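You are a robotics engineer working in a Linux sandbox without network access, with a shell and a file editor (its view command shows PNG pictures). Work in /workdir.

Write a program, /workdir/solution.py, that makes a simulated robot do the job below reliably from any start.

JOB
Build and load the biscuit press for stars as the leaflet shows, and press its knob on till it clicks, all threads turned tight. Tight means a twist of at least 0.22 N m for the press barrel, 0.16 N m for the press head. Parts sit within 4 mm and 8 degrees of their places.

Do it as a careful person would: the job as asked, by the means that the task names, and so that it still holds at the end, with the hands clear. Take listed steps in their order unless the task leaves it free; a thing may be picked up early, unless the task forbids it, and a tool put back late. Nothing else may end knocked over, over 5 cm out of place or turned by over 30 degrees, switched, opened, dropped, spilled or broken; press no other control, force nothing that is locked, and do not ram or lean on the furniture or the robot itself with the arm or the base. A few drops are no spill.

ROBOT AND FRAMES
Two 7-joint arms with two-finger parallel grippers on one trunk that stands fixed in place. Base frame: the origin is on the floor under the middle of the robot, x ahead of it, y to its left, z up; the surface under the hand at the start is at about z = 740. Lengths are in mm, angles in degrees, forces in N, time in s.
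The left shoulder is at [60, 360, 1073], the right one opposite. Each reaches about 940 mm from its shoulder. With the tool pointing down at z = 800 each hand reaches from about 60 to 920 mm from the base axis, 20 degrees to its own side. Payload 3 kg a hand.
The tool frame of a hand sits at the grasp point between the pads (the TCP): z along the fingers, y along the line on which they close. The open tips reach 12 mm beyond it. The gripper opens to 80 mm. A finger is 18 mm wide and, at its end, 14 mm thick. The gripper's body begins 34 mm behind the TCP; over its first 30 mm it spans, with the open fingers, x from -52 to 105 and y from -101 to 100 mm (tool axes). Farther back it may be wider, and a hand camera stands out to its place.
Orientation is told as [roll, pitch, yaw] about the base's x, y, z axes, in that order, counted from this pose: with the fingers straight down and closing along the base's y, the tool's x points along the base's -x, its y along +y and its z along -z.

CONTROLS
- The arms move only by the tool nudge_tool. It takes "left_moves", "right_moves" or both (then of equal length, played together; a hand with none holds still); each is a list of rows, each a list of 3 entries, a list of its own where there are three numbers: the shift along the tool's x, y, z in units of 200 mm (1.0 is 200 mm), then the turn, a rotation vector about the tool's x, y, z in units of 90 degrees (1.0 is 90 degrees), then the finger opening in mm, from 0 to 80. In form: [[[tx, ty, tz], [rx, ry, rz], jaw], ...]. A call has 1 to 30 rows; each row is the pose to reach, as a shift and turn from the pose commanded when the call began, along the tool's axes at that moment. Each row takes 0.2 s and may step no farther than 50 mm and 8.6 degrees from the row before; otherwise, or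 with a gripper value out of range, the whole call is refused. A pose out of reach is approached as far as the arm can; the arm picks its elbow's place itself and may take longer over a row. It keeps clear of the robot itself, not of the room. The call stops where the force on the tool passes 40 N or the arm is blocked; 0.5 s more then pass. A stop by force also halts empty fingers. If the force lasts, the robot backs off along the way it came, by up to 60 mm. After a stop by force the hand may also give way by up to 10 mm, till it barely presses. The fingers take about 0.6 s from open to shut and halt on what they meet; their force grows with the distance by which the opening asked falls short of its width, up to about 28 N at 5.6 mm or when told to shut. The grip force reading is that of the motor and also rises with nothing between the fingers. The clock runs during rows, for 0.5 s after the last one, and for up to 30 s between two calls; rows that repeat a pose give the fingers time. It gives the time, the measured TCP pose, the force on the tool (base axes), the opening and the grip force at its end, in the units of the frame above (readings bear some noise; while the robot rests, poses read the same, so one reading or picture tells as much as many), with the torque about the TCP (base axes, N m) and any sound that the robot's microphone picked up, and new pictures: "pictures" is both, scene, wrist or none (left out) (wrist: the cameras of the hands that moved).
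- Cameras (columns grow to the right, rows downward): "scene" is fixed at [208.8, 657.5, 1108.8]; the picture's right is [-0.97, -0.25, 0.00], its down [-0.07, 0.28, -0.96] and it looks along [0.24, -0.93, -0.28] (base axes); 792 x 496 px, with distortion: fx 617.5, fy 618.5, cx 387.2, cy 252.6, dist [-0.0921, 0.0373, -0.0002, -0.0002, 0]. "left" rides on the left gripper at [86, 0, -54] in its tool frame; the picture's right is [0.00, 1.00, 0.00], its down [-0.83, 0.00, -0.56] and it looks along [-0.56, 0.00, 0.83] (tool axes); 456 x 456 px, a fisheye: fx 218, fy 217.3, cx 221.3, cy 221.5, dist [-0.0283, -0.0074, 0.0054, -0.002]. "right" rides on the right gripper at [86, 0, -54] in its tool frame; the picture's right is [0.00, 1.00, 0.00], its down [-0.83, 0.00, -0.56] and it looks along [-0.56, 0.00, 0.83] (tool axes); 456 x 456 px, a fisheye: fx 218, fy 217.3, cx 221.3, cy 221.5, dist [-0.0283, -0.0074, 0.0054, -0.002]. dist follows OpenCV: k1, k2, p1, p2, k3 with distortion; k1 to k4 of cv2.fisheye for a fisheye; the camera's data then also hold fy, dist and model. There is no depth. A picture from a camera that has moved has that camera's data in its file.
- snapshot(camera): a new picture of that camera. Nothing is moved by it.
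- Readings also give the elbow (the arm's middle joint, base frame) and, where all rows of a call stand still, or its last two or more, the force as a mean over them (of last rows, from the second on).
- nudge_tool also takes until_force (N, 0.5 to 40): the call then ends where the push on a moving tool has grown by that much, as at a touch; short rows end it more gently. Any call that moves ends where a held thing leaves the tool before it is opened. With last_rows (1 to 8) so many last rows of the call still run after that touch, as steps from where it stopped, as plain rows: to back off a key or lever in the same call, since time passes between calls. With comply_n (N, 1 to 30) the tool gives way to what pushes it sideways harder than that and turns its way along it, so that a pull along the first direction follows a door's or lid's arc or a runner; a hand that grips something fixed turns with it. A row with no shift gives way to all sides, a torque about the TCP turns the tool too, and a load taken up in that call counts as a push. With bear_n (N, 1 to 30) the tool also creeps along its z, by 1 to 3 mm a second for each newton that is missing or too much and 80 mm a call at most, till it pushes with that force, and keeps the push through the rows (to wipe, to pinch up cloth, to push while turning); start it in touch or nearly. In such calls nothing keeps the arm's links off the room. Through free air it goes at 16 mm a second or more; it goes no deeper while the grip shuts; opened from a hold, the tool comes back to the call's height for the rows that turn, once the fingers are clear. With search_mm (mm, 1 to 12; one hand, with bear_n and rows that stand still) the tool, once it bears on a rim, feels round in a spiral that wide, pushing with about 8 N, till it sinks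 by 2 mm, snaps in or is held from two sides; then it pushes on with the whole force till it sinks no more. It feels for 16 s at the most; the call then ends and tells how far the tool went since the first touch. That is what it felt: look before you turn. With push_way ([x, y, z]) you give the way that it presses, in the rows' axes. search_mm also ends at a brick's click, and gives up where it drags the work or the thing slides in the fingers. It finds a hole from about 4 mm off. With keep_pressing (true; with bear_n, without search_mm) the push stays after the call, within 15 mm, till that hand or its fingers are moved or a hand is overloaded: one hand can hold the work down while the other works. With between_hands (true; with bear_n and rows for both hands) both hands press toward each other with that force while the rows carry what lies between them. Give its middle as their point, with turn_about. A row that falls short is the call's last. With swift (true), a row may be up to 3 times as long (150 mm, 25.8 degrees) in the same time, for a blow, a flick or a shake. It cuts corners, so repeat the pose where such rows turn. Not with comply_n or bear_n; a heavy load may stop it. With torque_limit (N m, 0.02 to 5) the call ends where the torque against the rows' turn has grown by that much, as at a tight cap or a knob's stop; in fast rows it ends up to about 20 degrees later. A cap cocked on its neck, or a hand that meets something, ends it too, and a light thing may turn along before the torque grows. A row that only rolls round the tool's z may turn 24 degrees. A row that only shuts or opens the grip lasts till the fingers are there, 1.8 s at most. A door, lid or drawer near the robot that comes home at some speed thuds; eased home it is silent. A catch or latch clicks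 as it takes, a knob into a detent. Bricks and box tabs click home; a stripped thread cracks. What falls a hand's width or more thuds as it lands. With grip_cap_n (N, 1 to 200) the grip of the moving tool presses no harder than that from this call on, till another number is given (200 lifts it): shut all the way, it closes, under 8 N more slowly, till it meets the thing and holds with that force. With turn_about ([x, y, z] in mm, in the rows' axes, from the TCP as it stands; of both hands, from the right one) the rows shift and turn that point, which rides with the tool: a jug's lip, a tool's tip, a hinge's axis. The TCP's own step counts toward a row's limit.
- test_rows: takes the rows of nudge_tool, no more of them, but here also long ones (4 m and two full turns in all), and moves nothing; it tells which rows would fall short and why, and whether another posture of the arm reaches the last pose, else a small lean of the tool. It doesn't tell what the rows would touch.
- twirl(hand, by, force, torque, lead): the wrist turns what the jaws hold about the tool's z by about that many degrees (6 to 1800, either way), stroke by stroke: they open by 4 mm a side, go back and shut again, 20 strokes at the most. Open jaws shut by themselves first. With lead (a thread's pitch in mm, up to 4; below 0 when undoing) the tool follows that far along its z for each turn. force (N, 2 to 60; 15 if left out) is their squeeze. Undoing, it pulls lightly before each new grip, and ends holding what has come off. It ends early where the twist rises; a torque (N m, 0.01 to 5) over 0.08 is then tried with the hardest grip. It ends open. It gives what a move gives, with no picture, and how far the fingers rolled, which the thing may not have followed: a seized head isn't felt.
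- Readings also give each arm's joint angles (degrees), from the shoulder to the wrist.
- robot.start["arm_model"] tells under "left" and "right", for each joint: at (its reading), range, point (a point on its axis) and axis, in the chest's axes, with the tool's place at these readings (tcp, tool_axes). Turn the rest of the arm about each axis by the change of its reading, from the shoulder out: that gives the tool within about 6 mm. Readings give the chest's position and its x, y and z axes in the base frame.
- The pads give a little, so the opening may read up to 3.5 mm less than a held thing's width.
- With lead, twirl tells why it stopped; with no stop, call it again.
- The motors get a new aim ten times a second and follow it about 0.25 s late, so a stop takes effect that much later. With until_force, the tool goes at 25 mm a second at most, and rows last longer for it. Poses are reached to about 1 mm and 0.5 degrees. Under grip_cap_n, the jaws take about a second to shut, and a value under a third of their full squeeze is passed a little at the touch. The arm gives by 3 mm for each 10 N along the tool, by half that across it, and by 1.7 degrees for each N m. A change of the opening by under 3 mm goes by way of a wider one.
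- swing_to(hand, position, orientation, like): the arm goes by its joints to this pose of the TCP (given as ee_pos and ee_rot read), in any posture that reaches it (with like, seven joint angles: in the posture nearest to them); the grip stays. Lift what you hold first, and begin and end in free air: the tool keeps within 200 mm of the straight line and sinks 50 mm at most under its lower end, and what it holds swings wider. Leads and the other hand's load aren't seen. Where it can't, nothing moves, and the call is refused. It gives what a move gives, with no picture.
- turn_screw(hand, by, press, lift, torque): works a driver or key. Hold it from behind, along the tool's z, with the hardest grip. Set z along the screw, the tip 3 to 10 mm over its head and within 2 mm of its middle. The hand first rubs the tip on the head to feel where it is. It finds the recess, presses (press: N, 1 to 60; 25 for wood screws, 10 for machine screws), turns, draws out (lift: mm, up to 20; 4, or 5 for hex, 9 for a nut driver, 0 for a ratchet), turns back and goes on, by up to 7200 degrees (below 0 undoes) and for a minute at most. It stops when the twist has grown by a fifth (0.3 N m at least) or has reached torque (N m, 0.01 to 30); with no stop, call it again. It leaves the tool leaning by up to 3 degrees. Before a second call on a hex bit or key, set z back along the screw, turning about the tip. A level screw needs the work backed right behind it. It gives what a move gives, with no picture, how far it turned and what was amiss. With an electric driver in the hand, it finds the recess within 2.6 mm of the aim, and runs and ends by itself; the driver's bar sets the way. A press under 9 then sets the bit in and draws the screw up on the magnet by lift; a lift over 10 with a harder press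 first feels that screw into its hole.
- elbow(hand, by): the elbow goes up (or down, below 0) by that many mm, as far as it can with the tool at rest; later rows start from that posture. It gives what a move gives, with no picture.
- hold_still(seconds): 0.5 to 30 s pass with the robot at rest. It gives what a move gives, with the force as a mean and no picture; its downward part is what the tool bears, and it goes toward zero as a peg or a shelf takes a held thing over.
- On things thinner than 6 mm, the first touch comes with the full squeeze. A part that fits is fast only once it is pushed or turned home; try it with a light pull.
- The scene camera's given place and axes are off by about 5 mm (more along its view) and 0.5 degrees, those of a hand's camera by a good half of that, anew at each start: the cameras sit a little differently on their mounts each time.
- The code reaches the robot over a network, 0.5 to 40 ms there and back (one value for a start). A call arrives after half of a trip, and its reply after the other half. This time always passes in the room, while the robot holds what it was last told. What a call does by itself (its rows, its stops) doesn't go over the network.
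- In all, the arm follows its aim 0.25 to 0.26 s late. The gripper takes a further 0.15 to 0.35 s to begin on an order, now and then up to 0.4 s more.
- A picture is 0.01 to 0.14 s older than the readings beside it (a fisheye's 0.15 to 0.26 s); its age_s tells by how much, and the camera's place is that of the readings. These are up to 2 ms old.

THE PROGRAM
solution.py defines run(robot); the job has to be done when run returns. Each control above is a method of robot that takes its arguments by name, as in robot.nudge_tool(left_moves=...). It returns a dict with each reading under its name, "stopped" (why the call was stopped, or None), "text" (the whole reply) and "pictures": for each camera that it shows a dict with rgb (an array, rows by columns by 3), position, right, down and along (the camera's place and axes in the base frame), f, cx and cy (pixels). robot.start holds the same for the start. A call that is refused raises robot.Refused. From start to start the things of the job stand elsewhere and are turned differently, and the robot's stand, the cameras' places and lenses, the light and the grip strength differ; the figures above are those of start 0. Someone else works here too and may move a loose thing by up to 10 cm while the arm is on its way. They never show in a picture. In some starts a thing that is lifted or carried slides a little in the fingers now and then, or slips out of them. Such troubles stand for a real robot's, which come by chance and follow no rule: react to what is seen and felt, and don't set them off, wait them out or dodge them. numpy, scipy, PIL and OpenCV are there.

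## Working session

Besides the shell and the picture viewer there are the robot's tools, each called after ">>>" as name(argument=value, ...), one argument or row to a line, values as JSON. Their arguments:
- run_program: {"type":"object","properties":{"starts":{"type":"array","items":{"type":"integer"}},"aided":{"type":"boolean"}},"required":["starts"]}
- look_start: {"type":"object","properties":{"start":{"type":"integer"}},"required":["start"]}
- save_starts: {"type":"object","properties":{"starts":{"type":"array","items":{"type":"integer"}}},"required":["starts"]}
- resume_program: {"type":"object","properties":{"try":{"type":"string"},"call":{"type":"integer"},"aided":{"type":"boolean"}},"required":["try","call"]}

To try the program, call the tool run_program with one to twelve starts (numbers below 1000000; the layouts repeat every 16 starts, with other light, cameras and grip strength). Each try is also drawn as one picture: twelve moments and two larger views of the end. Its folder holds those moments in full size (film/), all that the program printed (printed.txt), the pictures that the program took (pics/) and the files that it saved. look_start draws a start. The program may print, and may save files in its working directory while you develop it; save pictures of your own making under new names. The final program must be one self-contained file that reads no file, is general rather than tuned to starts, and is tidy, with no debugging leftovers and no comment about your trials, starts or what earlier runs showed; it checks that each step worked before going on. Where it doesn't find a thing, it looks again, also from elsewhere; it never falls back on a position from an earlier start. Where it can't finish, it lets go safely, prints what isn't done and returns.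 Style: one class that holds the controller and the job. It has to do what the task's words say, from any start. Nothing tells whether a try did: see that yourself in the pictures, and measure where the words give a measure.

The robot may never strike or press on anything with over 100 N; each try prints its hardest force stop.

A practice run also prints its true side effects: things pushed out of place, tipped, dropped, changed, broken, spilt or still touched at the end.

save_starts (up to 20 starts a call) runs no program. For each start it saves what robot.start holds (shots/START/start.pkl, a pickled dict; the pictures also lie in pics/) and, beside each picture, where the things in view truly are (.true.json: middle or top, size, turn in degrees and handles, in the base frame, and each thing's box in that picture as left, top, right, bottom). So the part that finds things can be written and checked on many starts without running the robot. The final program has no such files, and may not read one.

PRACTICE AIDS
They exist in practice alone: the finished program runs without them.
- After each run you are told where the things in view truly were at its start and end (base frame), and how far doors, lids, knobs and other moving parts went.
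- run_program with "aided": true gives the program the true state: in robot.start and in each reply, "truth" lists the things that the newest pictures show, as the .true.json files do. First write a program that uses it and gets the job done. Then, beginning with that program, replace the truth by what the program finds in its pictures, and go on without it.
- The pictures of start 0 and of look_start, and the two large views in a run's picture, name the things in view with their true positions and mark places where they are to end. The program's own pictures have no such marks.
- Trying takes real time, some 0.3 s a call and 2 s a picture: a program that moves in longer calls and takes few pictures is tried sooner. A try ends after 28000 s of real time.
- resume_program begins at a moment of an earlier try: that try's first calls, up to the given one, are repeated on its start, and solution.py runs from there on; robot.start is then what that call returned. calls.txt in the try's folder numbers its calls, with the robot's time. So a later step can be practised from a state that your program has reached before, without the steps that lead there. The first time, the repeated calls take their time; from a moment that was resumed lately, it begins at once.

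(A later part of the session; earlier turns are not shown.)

```bash
cd /workdir && ls src dev && wc -l src/* && cat src/00_head.py src/05_init.py src/10_geo.py
```

```text
dev:
aid.py
base.py
c1.py
c2.py
cam.py
cls.py
col.py
data.py
e1.py
e2.py
e3.py
e4.py
e5.py
e6.py
e7.py
kin.py
lay.py
m1.py
mk.sh
off.py
t1.py
t2.py
t3.py
t4.py
t5.py
t6.py
t7.py

src:
00_head.py
05_init.py
10_geo.py
20_vis.py
22_find.py
30_arm.py
40_look.py
   49 src/00_head.py
   11 src/05_init.py
   78 src/10_geo.py
  175 src/20_vis.py
  117 src/22_find.py
  187 src/30_arm.py
   43 src/40_look.py
  660 total
"""Build and load the biscuit press for stars, as its leaflet shows.

Lengths are in mm, angles in degrees, forces in N and twists in N m. Every
part is a stack of round pieces, found by matching its outline in the pictures
of the hand cameras. A solid is (centre, frame, size, rounding), with size
(radius, half length) for a cylinder and three half edges for a box.
"""
from itertools import product
from types import SimpleNamespace as Record

import cv2
import numpy as np
from scipy import ndimage
from scipy.spatial.transform import Rotation

UP = np.array([0.0, 0.0, 1.0])
TOOL_DOWN = np.diag([-1.0, 1.0, -1.0])
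HANDS = {'left': 1, 'right': -1}
TABLE, BOARD, DISC_RACK = 740.0, 750.0, 758.0
OPEN, SHUT = 80.0, 0.0

# log(red / green) and log(green / blue), counted from those of the table's wood
HUES = {'wood': (0, 0), 'teal': (-.42, -.42), 'green': (-.47, .14), 'pink': (.21, -.42), 'red': (.8, -.22),
        'yellow': (.03, .7), 'blue': (-.64, -.76), 'purple': (.1, -.92), 'pale': (-.19, -.32)}

# pieces: (radius, bottom, top, rounding); rims: (radius, height, the end it is seen from);
# tilts: how the part can come to rest
DISC = dict(pieces=[(24.5, 0, 6, .5)], rims=[], tilts=[0])
DOUGH = dict(pieces=[(20.5, 0, 40, 3)], rims=[], tilts=[0, 90])
SHAPES = {
    'star disc': Record(hues=['yellow'], **DISC),
    'cross disc': Record(hues=['blue'], **DISC),
    'bar disc': Record(hues=['purple'], **DISC),
    'green dough': Record(hues=['green'], **DOUGH),
    'pink dough': Record(hues=['pink'], **DOUGH),
    'head': Record(hues=['red'], pieces=[(29, 0, 18, 1), (11, 18, 26, 1)], rims=[(6.7, 26, 1), (25.5, 0, -1)], tilts=[0, 90, 156, 180]),
    'knob': Record(hues=['dark'], pieces=[(11, 0, 15, .5), (18, 14, 30, 7)], rims=[], tilts=[0, 70, 125, 180]),
    'barrel': Record(hues=['pale'], pieces=[(25, 0, 110, .5)], rims=[], tilts=[0, 90]),
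    'piston': Record(hues=['pale'], pieces=[(21, 0, 8, .5), (6, 8, 85, .5), (4, 85, 97, .5)], rims=[], tilts=[0, 100]),
    'ring': Record(hues=['pale'], pieces=[(29, 0, 24, .5)], rims=[(29, 24, 1)], tilts=[0]),
}
LEAFLET = Record(width=420, length=328, lean=36)
CELL = 4.0
GRID = np.stack(np.meshgrid(np.arange(240, 1300, CELL), np.arange(-900, 760, CELL), indexing='ij'), -1)


class BiscuitPress:
    """The controller of both arms, and the job."""

    def __init__(self, robot):
        self.robot, self.state = robot, robot.start
        self.jaws = dict.fromkeys(HANDS, OPEN)
        self.held = dict.fromkeys(HANDS)
        self.mount = {hand: np.zeros(6) for hand in HANDS}
        self.wood = {}
        self.parts = {}
        self.table, self.leaflet = None, []
        self.room = [self.box([-2000, -2000, 0], [2000, 2000, TABLE])]
        self.body_points = self.surface_points(self.body_solids(), 12)

    # ------------------------------------------------------------ geometry

    @staticmethod
    def unit(v):
        return v / np.maximum(np.linalg.norm(v, axis=-1, keepdims=True), 1e-9)

    @staticmethod
    def turn(degrees):
        """The rotation matrix of a rotation vector."""
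        return Rotation.from_rotvec(degrees, degrees=True).as_matrix()

    @staticmethod
    def angle(a, b):
        return np.degrees(np.arctan2(np.linalg.norm(np.cross(a, b), axis=-1), np.sum(a * b, -1)))

    def swing(self, a, b):
        """The shortest rotation vector that takes direction a to b."""
        return self.unit(np.cross(a, b) + 1e-7 * np.cross(a, [1, 2, 0])) * self.angle(a, b)

    def level(self, azimuth):
        return self.turn(azimuth * UP)[:, 0]

    def aim(self, azimuth, tilt):
        """Tool axes with the fingers tilted towards an azimuth; the camera is on top if tilt > 0."""
        return self.turn((azimuth + 180) * UP) @ self.turn([0, tilt, 0]) @ TOOL_DOWN

    @staticmethod
    def length(name):
        return SHAPES[name].pieces[-1][2]

    def part(self, name, centre, axis=UP):
        return Record(name=name, centre=np.array(centre, float), axis=self.unit(np.array(axis, float)))

    def standing(self, name, place, foot):
        return self.part(name, [place[0], place[1], foot + self.length(name) / 2])

    def moved(self, part, position, axes):
        """A part given in a frame, told in that frame's parent."""
        return self.part(part.name, position + axes @ part.centre, axes @ part.axis)

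    def relative(self, part, position, axes):
        return self.moved(part, -axes.T @ position, axes.T)

    def along(self, part, height):
        """The point on a part's axis at a height over its foot."""
        return part.centre + part.axis * (height - self.length(part.name) / 2)

    def lowest(self, part):
        slant = np.hypot(*part.axis[:2])
        return min(self.along(part, end)[2] - (radius - edge) * slant - edge
                   for radius, bottom, top, edge in SHAPES[part.name].pieces for end in (bottom + edge, top - edge))

    def solids(self, part):
        frame = self.turn(self.swing(UP, part.axis))
        return [(self.along(part, (bottom + top) / 2), frame, np.array([radius, (top - bottom) / 2]), edge)
                for radius, bottom, top, edge in SHAPES[part.name].pieces]

    @staticmethod
    def box(low, high, frame=np.eye(3), origin=0.0):
        low, high = np.array(low, float), np.array(high, float)
        return origin + frame @ (low + high) / 2, frame, np.abs(high - low) / 2, 0.0

    @staticmethod
    def placed(solids, position, axes):
        return [(position + axes @ centre, axes @ frame, size, edge) for centre, frame, size, edge in solids]

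    @staticmethod
    def distance(solids, points):
        """The signed distance of each point from the nearest solid."""
        nearest = np.full(points.shape[:-1], 1e4)
        for centre, frame, size, edge in solids:
            q = np.abs((points - centre) @ frame)
            if len(size) == 2:
                q = np.stack([np.hypot(q[..., 0], q[..., 1]), q[..., 2]], -1)
            q = q - size + edge
            nearest = np.minimum(nearest, np.linalg.norm(np.maximum(q, 0), axis=-1) + np.minimum(q.max(-1), 0) - edge)
        return nearest
```

```bash
cd /workdir && cat src/20_vis.py src/22_find.py
```

```text
    # ------------------------------------------------------------ pictures

    def read_picture(self, hand, picture, position, axes, width):
        """A view: the picture, its camera, each pixel's share of each hue and the pixels free of the hand."""
        rgb = cv2.GaussianBlur(picture['rgb'].astype(np.float32), (0, 0), 0.6)
        log = np.log(rgb + 4)
        hue, light = np.dstack([log[..., 0] - log[..., 1], log[..., 1] - log[..., 2]]), log.mean(2)
        view = Record(hand=hand, picture=picture, rgb=rgb, position=position, axes=axes)
        self.place_camera(view)
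        view.free = self.free_pixels(view, width)
        if hand not in self.wood:
            seen = hue[(view.free > 0) & (hue[..., 0] > 0.05) & (light > 3.3)]
            self.wood[hand] = np.array([np.median(seen[:, 0]), np.percentile(seen[:, 1], 75)])
            for _ in range(5):
                self.wood[hand] = np.median(seen[np.linalg.norm(seen - self.wood[hand], axis=1) < 0.08], 0)
        far = ((hue[:, :, None] - self.wood[hand] - np.array(list(HUES.values()))) ** 2).sum(-1).astype(np.float32)
        share = np.exp((far.min(-1, keepdims=True) - far) / 0.025)
        view.hues = dict(zip(HUES, np.moveaxis(share / share.sum(-1, keepdims=True), -1, 0)))
        ground = (far[..., :2].min(-1) < 0.008) & (view.free > 0)
        usual = np.median(light[ground if ground.sum() > 300 else view.free > 0])
        dark = np.clip((usual - light - 0.4) / 0.25, 0, 1)
        view.hues['dark'] = view.hues['pale'] * dark
        view.hues['pale'] = view.hues['pale'] * (1 - dark)
        view.hues['ground'] = ground.astype(np.float32)
        return view

    def place_camera(self, view):
        """Correct the given camera pose by what is known of the camera's seat on its mount."""
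        given = np.array([view.picture[key] for key in ('right', 'down', 'along')], float).T
        view.eye = np.array(view.picture['position'], float) + given @ self.mount[view.hand][:3]
        view.frame = given @ self.turn(self.mount[view.hand][3:])

    @staticmethod
    def project(view, points):
        q, lens = (points - view.eye) @ view.frame, view.picture
        radius = np.maximum(np.hypot(q[..., 0], q[..., 1]), 1e-9)
        off = np.minimum(np.arctan2(radius, q[..., 2]), 1.5)
        scale = off * np.polyval([*lens['dist'][::-1], 1], off * off) / radius
        return np.stack([lens['f'] * q[..., 0] * scale + lens['cx'], lens['fy'] * q[..., 1] * scale + lens['cy']], -1)

    @staticmethod
    def sample(image, pixels):
        grid = pixels.reshape(len(pixels), -1, 2).astype(np.float32)
        return cv2.remap(image, grid, None, cv2.INTER_LINEAR).reshape(pixels.shape[:-1] + image.shape[2:])

    def mask(self, view, solids):
        """1 where a picture is clear of some solids, else 0."""
        hidden = np.zeros(view.rgb.shape[:2], np.uint8)
        for solid in solids:
            pixels = self.project(view, self.surface_points([solid], 30))
            cv2.fillConvexPoly(hidden, cv2.convexHull(pixels.round().astype(np.int32)), 1)
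        return 1 - cv2.dilate(hidden, np.ones((7, 7))).astype(np.float32)

    def free_pixels(self, view, width):
        free = self.mask(view, self.placed(self.finger_solids(width), view.position, view.axes))
        rows, columns = np.indices(free.shape)
        palm = self.project(view, view.position + np.linspace([19, -130, -33], [19, 130, -33], 27) @ view.axes.T)
        inside = np.hypot(columns - view.picture['cx'], rows - view.picture['cy']) < len(free) / 2 - 12
        return free * inside * (rows < np.interp(columns, *palm.T) - 4)

    def finger_solids(self, width):
        return [self.box([-thick, side * (width / 2 + inner), back], [thick, side * (width / 2 + outer), front])
                for side in (-1, 1)
                for thick, inner, outer, back, front in ((9, 0, 14, -10, 12), (10, 2, 21, -20, -8),
                                                         (11, 6, 28, -36, -18))]

    def outline(self, part, eye, spacing):
        """Points on the edges that a part shows to a camera, their outward normals, and which are on its contour."""
        shape, foot = SHAPES[part.name], self.along(part, 0)
        near = self.unit(np.cross(np.cross(part.axis, eye - foot) + 1e-6, part.axis))
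        frame = np.array([near, np.cross(part.axis, near), part.axis])
        eye = frame @ (eye - foot)
        marks = []  # azimuth, radius, height, the end it is on, rounding, piece
        for index, (radius, bottom, top, edge) in enumerate(shape.pieces):
            radius, bottom, top = radius - edge, bottom + edge, top - edge
            graze = np.arccos(radius / max(eye[0], radius))
            round_ = np.linspace(-np.pi, np.pi, int(6.3 * radius / spacing) + 4, endpoint=False)
            for height, end in ((bottom, -1), (top, 1)):
                shown = (np.abs(round_) > graze) == (end * (eye[2] - height) > 0)
                marks += [(azimuth, radius, height, end, edge, index) for azimuth in round_[shown]]
            count = int((top - bottom) * eye[0] / np.linalg.norm(eye) / spacing) if graze else 0
            marks += [(way * graze, radius, height, 0, edge, index)
                      for way in (-1, 1) for height in np.linspace(bottom, top, count + 2)[1:-1]]
        for radius, height, end in shape.rims:
            if end * (eye[2] - height) >= 0:
                round_ = np.linspace(-np.pi, np.pi, int(6.3 * radius / spacing) + 4, endpoint=False)
                marks += [(azimuth, radius, height, 1e-3, 0, -1) for azimuth in round_]
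        azimuth, radius, height, end, edge, piece = np.array(marks).T
        out = np.stack([np.cos(azimuth), np.sin(azimuth), 0 * azimuth], 1)
        points = radius[:, None] * out + height[:, None] * UP
        ray = self.unit(points - eye)
        normals = self.unit(np.cross(np.where(end[:, None] == 0, UP, np.cross(UP, out)), ray))
        normals *= np.sign(np.sum(normals * (out + end[:, None] * UP), 1, keepdims=True))
        points += edge[:, None] * normals
        shown = np.ones(len(points), bool)
        for index, (radius, bottom, top, edge) in enumerate(shape.pieces if len(shape.pieces) > 1 else ()):
            levels = np.linspace(bottom + edge / 2, top - edge / 2, int(top - bottom) // 3 + 2)
            slope = ray[:, :2] / np.copysign(np.maximum(np.abs(ray[:, 2:]), 0.1), ray[:, 2:])
            passing = points[:, None, :2] + slope[:, None] * (levels - points[:, 2:])[..., None]
            shown &= (piece == index) | (piece < 0) | (np.linalg.norm(passing, axis=-1).min(1) > radius + 0.5)
        return foot + points[shown] @ frame, normals[shown] @ frame, piece[shown] >= 0

    def evidence(self, view, name):
        """How much each pixel looks like the part."""
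        if name not in view.hues:
            view.hues[name] = sum(view.hues[hue] for hue in SHAPES[name].hues)
        return view.hues[name]

    def edges(self, part, view, reach, hiding=()):
        """Outline points and normals, the shift in mm to the picture's edge within reach pixels, and a weight."""
        points, normals, contour = self.outline(part, view.eye, 2.0)
        pixel = np.linalg.norm(points - view.eye, axis=1) / view.picture['f']
        steps = np.arange(-reach - 3, reach + 3.1, 0.5)
        pixels = self.project(view, points[:, None] + normals[:, None] * (pixel[:, None] * steps)[..., None])
        rgb, like = self.sample(view.rgb, pixels), self.sample(self.evidence(view, part.name), pixels)
        own = self.unit((rgb * like[..., None] ** 2).sum((0, 1)))
        change = (rgb[:, 2:] - rgb[:, :-2])[:, 4:-4] / np.sqrt(rgb.mean((1, 2)) + 10)[:, None, None]
        slope = np.linalg.norm(change - 0.85 * (change @ own)[..., None] * own, axis=-1)
        contrast = np.clip(like[:, :-10] + like[:, 2:-8] - like[:, 8:-2] - like[:, 10:], 0, 2) / 2
        liking = np.sqrt(slope) * (0.2 + contrast) * np.exp(-0.5 * (steps[5:-5] / reach) ** 2)
        peak = (slope[:, 1:-1] >= slope[:, :-2]) & (slope[:, 1:-1] > slope[:, 2:])
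        best, rows = (liking[:, 1:-1] * peak).argmax(1) + 1, np.arange(len(points))
        before, top, after = (slope[rows, best + k] for k in (-1, 0, 1))
        shift = steps[5:-5][best] + 0.25 * np.clip((after - before) / np.maximum(2 * top - before - after, 1e-6), -1, 1)
        seen = self.sample(view.free, pixels[:, len(steps) // 2]) > 0.99
        sight = view.eye + (points - view.eye)[:, None] * np.linspace(0.1, 0.98, 45)[:, None]
        seen &= self.distance(hiding, sight).min(1) > 2
        weight = peak.any(1) * np.clip(top / 0.5, 0, 1) * np.where(contour, 0.2 + 0.8 * contrast[rows, best], 1)
        return Record(points=points[seen], normals=normals[seen], shift=(shift * pixel)[seen],
                      pixel=pixel[seen], weight=weight[seen])

    def fit(self, parts, views, slack=(30, 30, 30, 30), frame=np.eye(3), reaches=(6, 4, 3, 2, 2), hiding=(),
            mounts=False):
        """Move parts (and, if asked, the camera mounts) till their outlines lie on the pictures' edges.

        slack tells how far they may shift along the frame's axes and how far they may tilt.
        """
        first = [self.part(part.name, part.centre, part.axis) for part in parts]
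        parts = [self.part(part.name, part.centre, part.axis) for part in parts]
        size = 6 * len(parts) + 12
        for reach in reaches:
            rows, shifts, weights = [], [], []
            for (index, part), view in product(enumerate(parts), views):
                edge = self.edges(part, view, reach, hiding)
                row, at = np.zeros((len(edge.shift), size)), size - 9 - 3 * HANDS[view.hand]
                row[:, 6 * index:6 * index + 3] = edge.normals @ frame
                row[:, 6 * index + 3:6 * index + 6] = np.radians(np.cross(edge.points - part.centre, edge.normals))
                if mounts:
                    row[:, at:at + 3] = -edge.normals @ view.frame
                    row[:, at + 3:at + 6] = -np.radians(np.cross(edge.points - view.eye, edge.normals)) @ view.frame
                rows.append(row / edge.pixel[:, None])
                shifts.append(edge.shift / edge.pixel)
                weights.append(edge.weight)
            owner = np.repeat(np.repeat(np.arange(len(parts)), len(views)), [len(row) for row in rows])
            rows, shifts, weights = np.concatenate(rows), np.concatenate(shifts), np.concatenate(weights)
            stiff = np.r_[np.tile([*slack, slack[3], slack[3]], len(parts)), np.tile([3] * 3 + [0.4] * 3, 2)] ** -2.0
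            gone = np.concatenate([np.r_[(new.centre - old.centre) @ frame, self.swing(old.axis, new.axis)]
                                   for old, new in zip(first, parts)] + [self.mount[hand] for hand in HANDS])
            step = np.zeros(size)
            for scale in (reach / 2, reach / 3, reach / 4):
                trust = weights / (1 + ((shifts - rows @ step) / scale) ** 2) ** 2
                step = np.linalg.solve((rows.T * trust) @ rows + np.diag(stiff), (rows.T * trust) @ shifts - stiff * gone)
            for index, part in enumerate(parts):
                part.centre = part.centre + frame @ step[6 * index:6 * index + 3]
                part.axis = self.turn(step[6 * index + 3:6 * index + 6]) @ part.axis
                mine = owner == index
                part.support = np.sum((weights * np.exp(-((shifts - rows @ step) / 0.8) ** 2))[mine])
                part.match = part.support / (mine.sum() + 10)
            if mounts:
                for hand, change in zip(HANDS, step[-12:].reshape(2, 6)):
                    self.mount[hand] = self.mount[hand] + change
                for view in views:
                    self.place_camera(view)
        return parts

    # ------------------------------------------------------------ finding things

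    def chart(self, views, images, height, grid=GRID):
        """The mean of some images over a level plane, near views counting most."""
        points = np.dstack([grid, np.full(grid.shape[:2], height)])
        total = weights = 1e-3
        for view, image in zip(views, images):
            pixels = self.project(view, points)
            weight = self.sample(view.free, pixels) * (300 / np.linalg.norm(points - view.eye, axis=-1)) ** 2
            total, weights = total + weight * self.sample(image, pixels), weights + weight
        return (total - 1e-3) / weights

    def map_room(self, views):
        """Find the table with the walls along it, the boards and the leaflet."""
        def patches(hue, height):
            mask = ndimage.binary_opening(self.chart(views, [view.hues[hue] for view in views], height) > 0.6, np.ones((3, 3)))
            labels, count = ndimage.label(mask)
            return sorted((GRID[labels == k + 1] for k in range(count)), key=len, reverse=True)

        table = np.concatenate([patch for patch in patches('ground', TABLE) if len(patch) * CELL ** 2 > 2e4])
        self.table = low, high = np.percentile(table, [0.05, 99.95], axis=0)
        self.room += [self.box([-2000, -2000, 0], [2000, low[1], 3000]), self.box([high[0], -2000, 0], [3000, 2000, 3000])]
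        for patch in patches('teal', BOARD):
            if len(patch) * CELL ** 2 > 1e4:
                centre, size, yaw = cv2.minAreaRect(patch.astype(np.float32))
                half = np.array(size) / 2 + CELL
                self.room.append(self.box([*-half, TABLE], [*half, BOARD], self.turn(yaw * UP), [*centre, 0]))

        paper = self.chart(views, [view.hues['pale'] + view.hues['dark'] for view in views], TABLE)
        cells = np.stack(np.meshgrid(*[np.arange(-70, 71) * CELL] * 2, [0], indexing='ij'), -1)[:, :, 0]
        found = []
        for yaw in range(-30, 31, 2):
            deep, wide = np.abs(cells @ self.turn(yaw * UP) - [15, 0, 0]).T[:2].swapaxes(1, 2)
            inside = (deep < 15) & (wide < LEAFLET.width / 2)
            around = ~inside & (np.abs((cells @ self.turn(yaw * UP))[..., 0]) < 30) & (wide < LEAFLET.width / 2 + 30)
            score = cv2.filter2D(paper, -1, inside / inside.sum() - around / around.sum())
            score[((GRID < low) | (GRID > high - [100, 0])).any(-1)] = 0
            found.append((score.max(), yaw, GRID.reshape(-1, 2)[score.argmax()]))
        score, yaw, foot = max(found, key=lambda entry: entry[0])
        if score > 0.4:
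            frame, foot, side = self.turn(yaw * UP), np.array([*foot, TABLE]), LEAFLET.width / 2 + 5
            self.leaflet = [self.box([-2, -side, 0], [12, side, LEAFLET.length], frame @ self.turn([0, LEAFLET.lean, 0]), foot),
                            self.box([0, -side, 0], [220, side, 3], frame, foot)]
            self.room += self.leaflet
        return score

    def seeds(self, name, views, near):
        """Places on the table where the pictures show a spot of the part's colour."""
        wanted = ((GRID > self.table[0] + [10, 40]) & (GRID < self.table[1] - 40)).all(-1)
        if near is not None:
            wanted &= np.linalg.norm(GRID - near[:2], axis=-1) < 160
        if not wanted.any():
            return []
        window = ndimage.find_objects(ndimage.binary_dilation(wanted, iterations=12).astype(int))[0]
        grid, radius = GRID[window], max(piece[0] for piece in SHAPES[name].pieces)
        points = np.dstack([grid, np.full(grid.shape[:2], TABLE + 15)])
        chart = self.chart(views, [self.evidence(view, name) * self.mask(view, self.leaflet) for view in views], TABLE + 18, grid)
        taken = [solid for part in self.parts.values() if part.name != name for solid in self.solids(part)]
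        unwanted = ~wanted[window] | (self.distance(self.leaflet, points) < 20) | (self.distance(taken, points) < 5)
        chart[unwanted] = 0
        disc = cv2.getStructuringElement(cv2.MORPH_ELLIPSE, (2 * int(radius / CELL) + 1,) * 2)
        chart = cv2.filter2D(chart, -1, disc / disc.sum()) - 0.7 * cv2.blur(chart, (25, 25))
        peaks = (chart == ndimage.maximum_filter(chart, 13)) & (chart > 0.04) & ~unwanted
        return grid[peaks][np.argsort(-chart[peaks])][:6]

    def resting(self, name, place):
        """The ways in which a part can rest on the table at a place."""
        for tilt in SHAPES[name].tilts:
            for azimuth in range(0, 180 if self.two_ended(name) else 360, 15 if self.length(name) > 50 else 45):
                part = self.part(name, [*place, 0], self.turn(tilt * self.level(azimuth)) @ UP)
                yield self.part(name, [*place, TABLE - self.lowest(part)], part.axis)
                if tilt % 180 == 0:
                    break

    @staticmethod
    def two_ended(name):
        return len(SHAPES[name].pieces) == 1 and name != 'ring'

    def slide(self, part, views, offsets):
        """The offset at which the part's colour ends best at its outline, and how well."""
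        total, count = 0, 10
        for view in views:
            points, normals, _ = self.outline(part, view.eye, 5.0)
            points = np.concatenate([points - 2.5 * normals, points + 3.5 * normals])
            pixels = self.project(view, points)
            slopes = np.stack([self.project(view, points + axis) - pixels for axis in np.eye(3)], 1)
            pixels = pixels + (offsets @ slopes.swapaxes(0, 1).reshape(3, -1)).reshape(len(offsets), -1, 2)
            inner, outer = np.split(self.sample(self.evidence(view, part.name), pixels), 2, 1)
            free = np.minimum(*np.split(self.sample(view.free, pixels), 2, 1))
            total, count = total + ((inner - outer) * free).sum(1), count + free.sum(1)
        best = np.argmax(total / count)
        return (total / count)[best], self.part(part.name, part.centre + offsets[best], part.axis)

    def nearest_views(self, views, point, count):
        seeing = [view for view in views if self.sample(view.free, self.project(view, point[None]))[0] > 0.5]
        return sorted(seeing, key=lambda view: np.linalg.norm(view.eye - point))[:count]

    def search(self, name, views, near=None):
        """The best match for a loose part in some views, or None."""
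        span = np.arange(-1, 1.01, 0.1) * max(20, self.length(name) / 2.6)
        grounds = np.array([TABLE, BOARD, DISC_RACK][:2 + ('disc' in name)])
        offsets, guesses = np.array(list(product(span, span, grounds - TABLE))), []
        for place in self.seeds(name, views, near):
            seeing = self.nearest_views(views, np.array([*place, TABLE + 20]), 4)
            if len(seeing) > 1:
                guesses += [self.slide(part, seeing, offsets) + (seeing,) for part in self.resting(name, place)]
        others = [solid for part in self.parts.values() if part.name != name for solid in self.solids(part)]
        found = []
        for _, guess, seeing in sorted(guesses, key=lambda entry: -entry[0]):
            if len(found) < 6 and all(np.linalg.norm(guess.centre - old.centre) > 12 or self.angle(guess.axis, old.axis) > 40
                                      for old, _ in found) and self.distance(others + self.leaflet, guess.centre) > 8:
                found.append((guess, self.fit([guess], seeing, (10, 10, 5, 10), reaches=(4, 3, 2, 2))[0]))
        for _, part in found:
            gap = self.distance(self.room, self.surface_points(self.solids(part), 5)).min()
            part.match *= 0.5 + 0.5 * np.exp(-(gap / 8) ** 2) if gap < 0 or 'disc' not in name else 1
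        return sorted((part for _, part in found), key=lambda part: -part.match)
```

```bash
cd /workdir && cat src/30_arm.py src/40_look.py
```

```text
    # ------------------------------------------------------------ the arms' shape and reach

    def body_solids(self):
        """The hand without its fingers, in tool axes."""
        return [self.box([-19, -101, -60], [19, 101, -34]), self.box([-28, -101, -105], [28, 101, -60]),
                self.box([-52, -17, -84], [-28, 17, -44]), self.box([-30, 0, -150], [30, 90, -105]),
                self.box([-15, -14, -14], [15, 14, 14], self.turn([0, 50, 0]), [88, 0, -67]),
                self.box([-32, -9, -6], [32, 9, 6], self.turn([0, -23, 0]), [52, 0, -84])]

    @staticmethod
    def surface_points(solids, spacing):
        points = []
        for centre, frame, size, _ in solids:
            half = size if len(size) == 3 else size[[0, 0, 1]]
            grid = np.array(list(product(*(np.linspace(-1, 1, int(2 * h / spacing) + 2) for h in half))))
            grid = grid[np.abs(grid).max(1) == 1]
            if len(size) == 2:
                grid[:, :2] *= (np.abs(grid[:, :2]).max(1) / np.maximum(np.hypot(*grid[:, :2].T), 1e-9))[:, None]
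            points.append(centre + grid * half @ frame.T)
        return np.concatenate(points)

    def posture(self, hand, position, axes):
        """Elbow, wrist and the least margin to a joint's end (about in degrees) with the elbow up."""
        mirror = np.array([1, -HANDS[hand], 1])
        shoulder, tool = np.array([60, -360, 1073]), axes * mirror[:, None] * mirror
        flange = position * mirror - 207 * tool[..., 2]
        crank = self.unit(shoulder + 300 * UP - flange)
        for _ in range(5):
            wrist = flange + 88 * crank
            span = np.linalg.norm(wrist - shoulder, axis=-1, keepdims=True)
            way = (wrist - shoulder) / span
            hinge = self.unit(np.cross(UP, way))
            foot = np.clip((327 ** 2 - 393 ** 2 + span ** 2) / (2 * span), -327, 327)
            elbow = shoulder + foot * way + np.sqrt(327 ** 2 - foot ** 2) * np.cross(way, hinge)
            forearm = self.unit(wrist - elbow)
            forearm = self.unit(forearm + 0.215 * np.cross(hinge, forearm))
            pivot = self.unit(np.cross(forearm, tool[..., 2]))
            crank = np.cross(pivot, tool[..., 2])
        bend = self.angle(forearm, tool[..., 2])
        spin = np.degrees(np.arctan2(-np.sum(crank * tool[..., 1], -1), np.sum(crank * tool[..., 0], -1)))
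        margin = np.min([164 - self.angle(hinge, pivot), 164 - np.abs((spin + 225) % 360 - 180), 170 - bend,
                         2 * (bend - 8), 716 - span[..., 0], span[..., 0] - 230], 0)
        return elbow * mirror, wrist * mirror, margin

    def limbs(self, hand, position, axes):
        """Balls (centres, radii) that fill the arm from the hand to the elbow."""
        elbow, wrist, _ = self.posture(hand, position, axes)
        flange = position - np.outer([150, 180, 210, 240], axes[:, 2])
        return np.concatenate([flange, np.linspace(wrist, elbow, 8)]), np.array([50] * 4 + [62] * 8)

    def obstacles(self, hand, but=()):
        """The room, the parts and the other arm."""
        solids = self.room + [solid for name, part in self.parts.items() if name not in but
                              for solid in self.solids(part)]
        other = self.other(hand)
        if other not in but:
            solids = solids + self.arm_solids(other, *self.pose(other), self.reading(other, 'width'))
        return solids

    def arm_solids(self, hand, position, axes, width):
        balls = [(centre, np.eye(3), np.full(3, radius), radius) for centre, radius in zip(*self.limbs(hand, position, axes))]
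        return balls + self.placed(self.body_solids() + self.finger_solids(width), position, axes)

    def clearance(self, hand, poses, width, solids, load=None):
        """The least gap between the solids and the arm, with its load, over some poses."""
        shape = [self.body_points, self.surface_points(self.finger_solids(width), 7)]
        shape = np.concatenate(shape + ([self.surface_points(self.solids(load), 10)] if load else []))
        least = np.inf
        for position, axes in poses:
            centres, radii = self.limbs(hand, position, axes)
            near = [solid for solid in solids if self.distance([solid], position - 60 * axes[:, 2]) < 240]
            least = min(least, self.distance(near, position + shape @ axes.T).min(),
                        (self.distance(solids, centres) - radii).min())
        return least

    def margin(self, hand, poses):
        return self.posture(hand, np.array([p for p, _ in poses]), np.array([a for _, a in poses]))[2].min()

    # ------------------------------------------------------------ moving

    @staticmethod
    def other(hand):
        return 'left' if hand == 'right' else 'right'

    def reading(self, hand, what):
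        return np.array(self.state[f'{hand}_{what}'], float)

    def pose(self, hand):
        axes = Rotation.from_euler('xyz', self.reading(hand, 'ee_rot'), degrees=True).as_matrix()
        return self.reading(hand, 'ee_pos'), axes @ TOOL_DOWN

    def line(self, start, end, step=40.0, long_way=False):
        """Poses from one pose to another, with the fingers' tilt and their spin changing evenly."""
        tilts = [self.swing(-UP, axes[:, 2]) for _, axes in (start, end)]
        flat = [self.turn(-tilt) @ axes for tilt, (_, axes) in zip(tilts, (start, end))]
        spin = Rotation.from_matrix(flat[1] @ flat[0].T).as_rotvec(degrees=True)[2]
        spin -= long_way * np.copysign(360, spin)
        count = 1 + int(max(np.linalg.norm(end[0] - start[0]) / step, (abs(spin) + np.linalg.norm(tilts[1] - tilts[0])) / 8))
        return [(start[0] + (end[0] - start[0]) * t,
                 self.turn(tilts[0] + (tilts[1] - tilts[0]) * t) @ self.turn(spin * t * UP) @ flat[0])
                for t in np.arange(1, count + 1) / count]

    def rows(self, hand, poses):
        position, axes = self.pose(hand)
        return {hand + '_moves': [[(axes.T @ (p - position) / 200).tolist(),
                                   (Rotation.from_matrix(axes.T @ a).as_rotvec(degrees=True) / 90).tolist(),
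                                   float(self.jaws[hand])] for p, a in poses]}

    def nudge(self, hand, poses, **options):
        """Play some poses. Returns whether a touch or twist that was asked for ended them early."""
        for first in range(0, len(poses), 20):
            batch = poses[first:first + 20]
            if first:
                batch = self.line(self.pose(hand), batch[0]) + batch[1:]
            self.state = self.robot.nudge_tool(**self.rows(hand, batch), **options)
            if self.held[hand] and self.reading(hand, 'width') < 4:
                name, self.held[hand] = self.held[hand].name, None
                raise LookupError(f'the {name} slipped out of the fingers')
            if self.state['stopped'] and not options.keys() & {'until_force', 'torque_limit'}:
                raise LookupError(f'the {hand} arm was stopped: {self.state["stopped"]}')
            if self.state['stopped']:
                return True
        return False

    def move(self, hand, position, axes=None, step=40.0, **options):
        start = self.pose(hand)
        return self.nudge(hand, self.line(start, (position, start[1] if axes is None else axes), step), **options)

    def shift(self, hand, offset, step=40.0, **options):
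        return self.move(hand, self.pose(hand)[0] + offset, None, step, **options)

    def settle(self, hand, position, axes, within=0.4):
        """Close in on a pose until the readings agree with it."""
        for _ in range(5):
            now = self.pose(hand)
            if np.linalg.norm(now[0] - position) < within and self.angle(now[1].T, axes.T).max() < 0.5:
                break
            self.move(hand, now[0] + 0.85 * (position - now[0]), axes, 15)

    def set_jaws(self, hand, opening):
        self.jaws[hand] = opening
        self.nudge(hand, [self.pose(hand)] * 2)

    def route(self, hand, goal, but=()):
        """Poses that lead to a goal by the lowest way that is clear of everything."""
        start, solids = self.pose(hand), self.obstacles(hand, but)
        width, load = max(self.reading(hand, 'width'), self.jaws[hand]), self.held[hand]
        ends = min(self.clearance(hand, [pose], width, solids, load) for pose in (start, goal))
        ways = []
        for height in np.arange(min(start[0][2], goal[0][2]), 1110, 25):
            rise, fall = (((*position[:2], max(height, position[2])) + 0 * UP, axes) for position, axes in (start, goal))
            middle = (rise[0] + fall[0]) / 2
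            upright = [(middle, self.turn(self.swing(axes[:, 2], -UP)) @ axes) for axes in (start[1], goal[1])]
            across = [self.line(rise, fall, long_way=long_way) for long_way in (False, True)]
            across += [self.line(rise, via) + self.line(via, fall, long_way=long_way)
                       for via in upright[:1] for long_way in (False, True)]
            across = max(across, key=lambda poses: min(self.margin(hand, poses), 25) - 0.2 * len(poses))
            gap = self.clearance(hand, across[:-1] or across, width, solids, load)
            ways.append((min(gap, 20) + min(self.margin(hand, across), 5), rise, across, fall))
            if gap >= 20 and self.margin(hand, across) >= 5:
                break
        _, rise, across, fall = max(ways, key=lambda way: way[0])
        if self.clearance(hand, across, width, solids, load) < min(ends, 8) - 1:
            raise LookupError(f'the {hand} arm has no clear way')
        return self.line(start, rise, 30) + across + self.line(fall, goal, 30)

    def travel(self, hand, position, axes, but=()):
        """Go to a pose through free air, and keep the elbow up on the way."""
        poses = self.route(hand, (np.array(position, float), axes), but)
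        for first in range(0, len(poses), 12):
            batch = poses[first:first + 12]
            self.nudge(hand, self.line(self.pose(hand), batch[0]) + batch[1:])
            self.raise_elbow(hand)

    def raise_elbow(self, hand):
        sag = self.posture(hand, *self.pose(hand))[0][2] - self.reading(hand, 'elbow')[2]
        if sag > 25:
            self.state = self.robot.elbow(hand=hand, by=float(sag))

    def park(self, hand):
        if self.reading(hand, 'ee_pos')[1] * HANDS[hand] < 310 or self.reading(hand, 'ee_pos')[2] < 1000:
            self.travel(hand, [400, 340 * HANDS[hand], 1030], TOOL_DOWN)

    def look(self, hand):
        self.nudge(hand, [self.pose(hand)], pictures='wrist')
        return self.read_picture(hand, self.state['pictures'][hand], *self.pose(hand), self.reading(hand, 'width'))

    # ------------------------------------------------------------ looking

    def survey(self):
        """Views of the whole table from above."""
        views = []
        for hand, side in HANDS.items():
            self.park(self.other(hand))
            for x, y in ((430, 330), (660, 330), (660, 90), (430, 90)):
                self.travel(hand, [x, y * side, 1000], TOOL_DOWN)
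                views.append(self.look(hand))
        return views

    def bearing(self, hand, point):
        """The azimuth of a point as seen from a shoulder."""
        return np.degrees(np.arctan2(point[1] - 360 * HANDS[hand], point[0] - 60))

    def look_at(self, hand, point, offset, swivel=0, tilt=0):
        """A view with the point at about an offset in tool axes, from the nearest pose that is clear and in reach."""
        solids, home = self.obstacles(hand), 180 + self.bearing(hand, point)
        changes = product((0, 30, -30, 60, -60), (0, -20, 20, -35), (0, 30, 60, 100))
        for more, lean, back in sorted(changes, key=lambda change: np.abs(change) @ [1, 2.5, 1]):
            axes = self.aim(home - HANDS[hand] * (swivel + more), tilt + lean)
            pose = point - axes @ (offset + back * UP), axes
            if self.margin(hand, [pose]) > 12 and self.clearance(hand, [pose], OPEN, solids) > 20:
                self.travel(hand, *pose)
                return self.look(hand)
        raise LookupError(f'the {hand} hand has no place to look from')

    def calibrate(self, views):
        """Find how the cameras sit on their mounts, from views of the brightly coloured parts."""
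        marks = [part for name, part in self.parts.items() if not {'pale', 'dark'} & set(SHAPES[name].hues)]
        for hand, side in HANDS.items():
            self.park(self.other(hand))
            mark = min(marks, key=lambda part: np.linalg.norm(part.centre[:2] - [500, 150 * side]))
            views = views + [self.look_at(hand, mark.centre, *way) for way in
                             (((0, -40, 130), 0, 25), ((10, 30, 100), -80, 20), ((20, 0, 70), 0, 0),
                              ((40, -30, 110), 80, -20), ((10, 0, 100), 160, 20))]
        return self.fit(marks, views, (10, 10, 10, 5), reaches=(8, 6, 4, 3, 2, 2), mounts=True)

    def close_views(self, hand, part):
        top = np.array([*part.centre[:2], 2 * part.centre[2] - self.lowest(part)])
        return [self.look_at(hand, top, (25, side, 55)) for side in (-45, 45)]
```

```bash
cd /workdir && cat dev/mk.sh dev/aid.py dev/c2.py dev/off.py dev/data.py dev/t3.py
```

```text
#!/bin/bash
# usage: mk.sh [dev script]  -> solution.py
cd /workdir
if [ -n "$1" ]; then cat src/[0-8]*.py > solution.py; printf '\n\n' >> solution.py; cat dev/aid.py dev/$1 >> solution.py; else cat src/*.py > solution.py; fi
python3 -m py_compile solution.py
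np.set_printoptions(precision=1,suppress=True,linewidth=200)
def short(n): return n.replace('press ','').replace('chilled ','').replace('nose ','')
def true(b,t):
    n=short(t['name']); ti=np.radians(t.get('tilt',0)); ya=np.radians(t['yaw'])
    return b.part(n,t['centre'],[np.sin(ti)*np.sin(ya),-np.sin(ti)*np.cos(ya),np.cos(ti)])
def truth(state): return {short(t['name']):t for t in state.get('truth') or []}
import pickle
def run(robot):
    b=BiscuitPress(robot); D=[]; tag=['survey']; look=b.look
    def spy(h):
        v=look(h); s=b.state
        D.append(dict(tag=tag[0],hand=h,pic=s['pictures'][h],pos=s[h+'_ee_pos'],rot=s[h+'_ee_rot'],width=s[h+'_width'],truth=s.get('truth'),elbow=s[h+'_elbow'])); return v
    b.look=spy
    try:
        V=b.survey(); b.map_room(V); T={}
        for d in D: T.update(truth(d))
        for n in SHAPES:
            if n not in T: print('no truth',n); continue
            b.parts[n]=true(b,T[n])
        tag[0]='cal'; b.calibrate(V)
        for h in ('right','left'):
            b.park(b.other(h))
            for n,p in b.parts.items():
                if (p.centre[1]>40)==(h=='left') and n not in('cross disc','bar disc'):
                    tag[0]=n; b.close_views(h,p)
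        print('elbow min y',min(d['elbow'][1] for d in D))
    finally: pickle.dump(D,open('data.pkl','wb'))
import sys,glob,pickle,time,numpy as np,cv2
sys.path.insert(0,'/workdir/dev')
from data import *
from base import ori
def build(pat='[0-8]*'):
    src=''.join(open(f).read() for f in sorted(glob.glob('/workdir/src/'+pat+'.py')))
    open('/tmp/bp_src.py','w').write(src); G={}; exec(compile(src,'/tmp/bp_src.py','exec'),G); return G
G=build(); BP=G['BiscuitPress']; UP=G['UP']; SHAPES=G['SHAPES']
def short(n): return n.replace('press ','').replace('chilled ','').replace('nose ','')
def new():
    return BP(G['Record'](start={}))
def view(b,d):
    v=b.read_picture(d['hand'],d['pic'],np.array(d['pos'],float),ori(*d['rot']),d['width']); v.tag=d['tag']; v.truth={short(t['name']):t for t in d['truth'] or []}; return v
def true(b,t):
    n=short(t['name']); ti=np.radians(t.get('tilt',0)); ya=np.radians(t['yaw'])
    return b.part(n,t['centre'],[np.sin(ti)*np.sin(ya),-np.sin(ti)*np.cos(ya),np.cos(ti)])
def draw(b,v,parts,centre=None,size=120,scale=4,gain=1.4,ed=True):
    c=b.project(v,parts[0].centre if centre is None else centre)
    M=np.array([[scale,0,(size/2-c[0])*scale],[0,scale,(size/2-c[1])*scale]])
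    im=cv2.warpAffine(np.clip(v.picture['rgb']*gain*(0.6+0.4*v.free[...,None]),0,255).astype(np.uint8),M,(size*scale,size*scale),flags=cv2.INTER_CUBIC)
    for p in parts:
        e=b.edges(p,v,2)
        if not len(e.points): continue
        for u in b.project(v,e.points)@M[:,:2].T+M[:,2]: cv2.circle(im,tuple(np.round(u).astype(int)),1,(0,255,255),-1)
        if ed:
          for u,w in zip(b.project(v,e.points+e.normals*e.shift[:,None])@M[:,:2].T+M[:,2],e.weight): cv2.circle(im,tuple(np.round(u).astype(int)),1,(int(100+155*w),0,int(255*w)),-1)
    return im
np.set_printoptions(precision=2,suppress=True,linewidth=200)
import pickle,glob,numpy as np,cv2
from PIL import Image
def runs(pat='016'):
    return sorted(glob.glob(f'/workdir/runs/{pat}_start*/data.pkl'),key=lambda f:int(f.split('start')[-1].split('/')[0]))
def load(f): return pickle.load(open(f,'rb'))
def sheet(ims,out,cols=4,scale=1.0):
    ims=[cv2.resize(np.ascontiguousarray(i),None,fx=scale,fy=scale,interpolation=cv2.INTER_CUBIC if scale>1 else cv2.INTER_AREA) for i in ims]
    h=max(i.shape[0] for i in ims); w=max(i.shape[1] for i in ims)
    W=np.zeros((h*((len(ims)+cols-1)//cols),w*min(cols,len(ims)),3),np.uint8)
    for k,i in enumerate(ims):
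        if i.ndim==2: i=np.dstack([i]*3)
        W[k//cols*h:k//cols*h+i.shape[0],k%cols*w:k%cols*w+i.shape[1]]=i
    Image.fromarray(W).save(out)
from off import *
from lay import truth
for f in runs(sys.argv[1]):
    st=int(f.split('start')[-1].split('/')[0]); D=load(f); b=new(); V=[view(b,d) for d in D if d['tag']=='survey']; T={}
    for v in V[::-1]: T.update(v.truth)
    t=time.time(); sc=b.map_room(V); print('start',st,'table',b.table.ravel(),'leaf',round(sc,2),b.leaflet and b.leaflet[0][0],b.leaflet and np.degrees(np.arctan2(*b.leaflet[1][1][1::-1,0])).round(),T.get('leaflet',{}).get('centre'),T.get('leaflet',{}).get('yaw'),round(time.time()-t,1))
    print('   boards',[(s[0][:2],s[2][:2]*2) for s in b.room[3:-2]],[T[n]['centre'] for n in T if 'board' in n])
    for n in SHAPES:
        t=time.time(); R=b.search(n,V); tr=true(b,T[n])
        if not R: print('   MISSING',n); continue
        p=b.parts[n]=R[0]; far=[q.match for q in R if np.linalg.norm(q.centre-p.centre)>20]
        an=b.angle(p.axis,tr.axis); an=min(an,180-an) if b.two_ended(n) else an
        print('   %-12s'%n,p.centre-tr.centre,round(an),'m %.2f next %.2f'%(p.match,max(far+[0])),round(time.time()-t,1))
```

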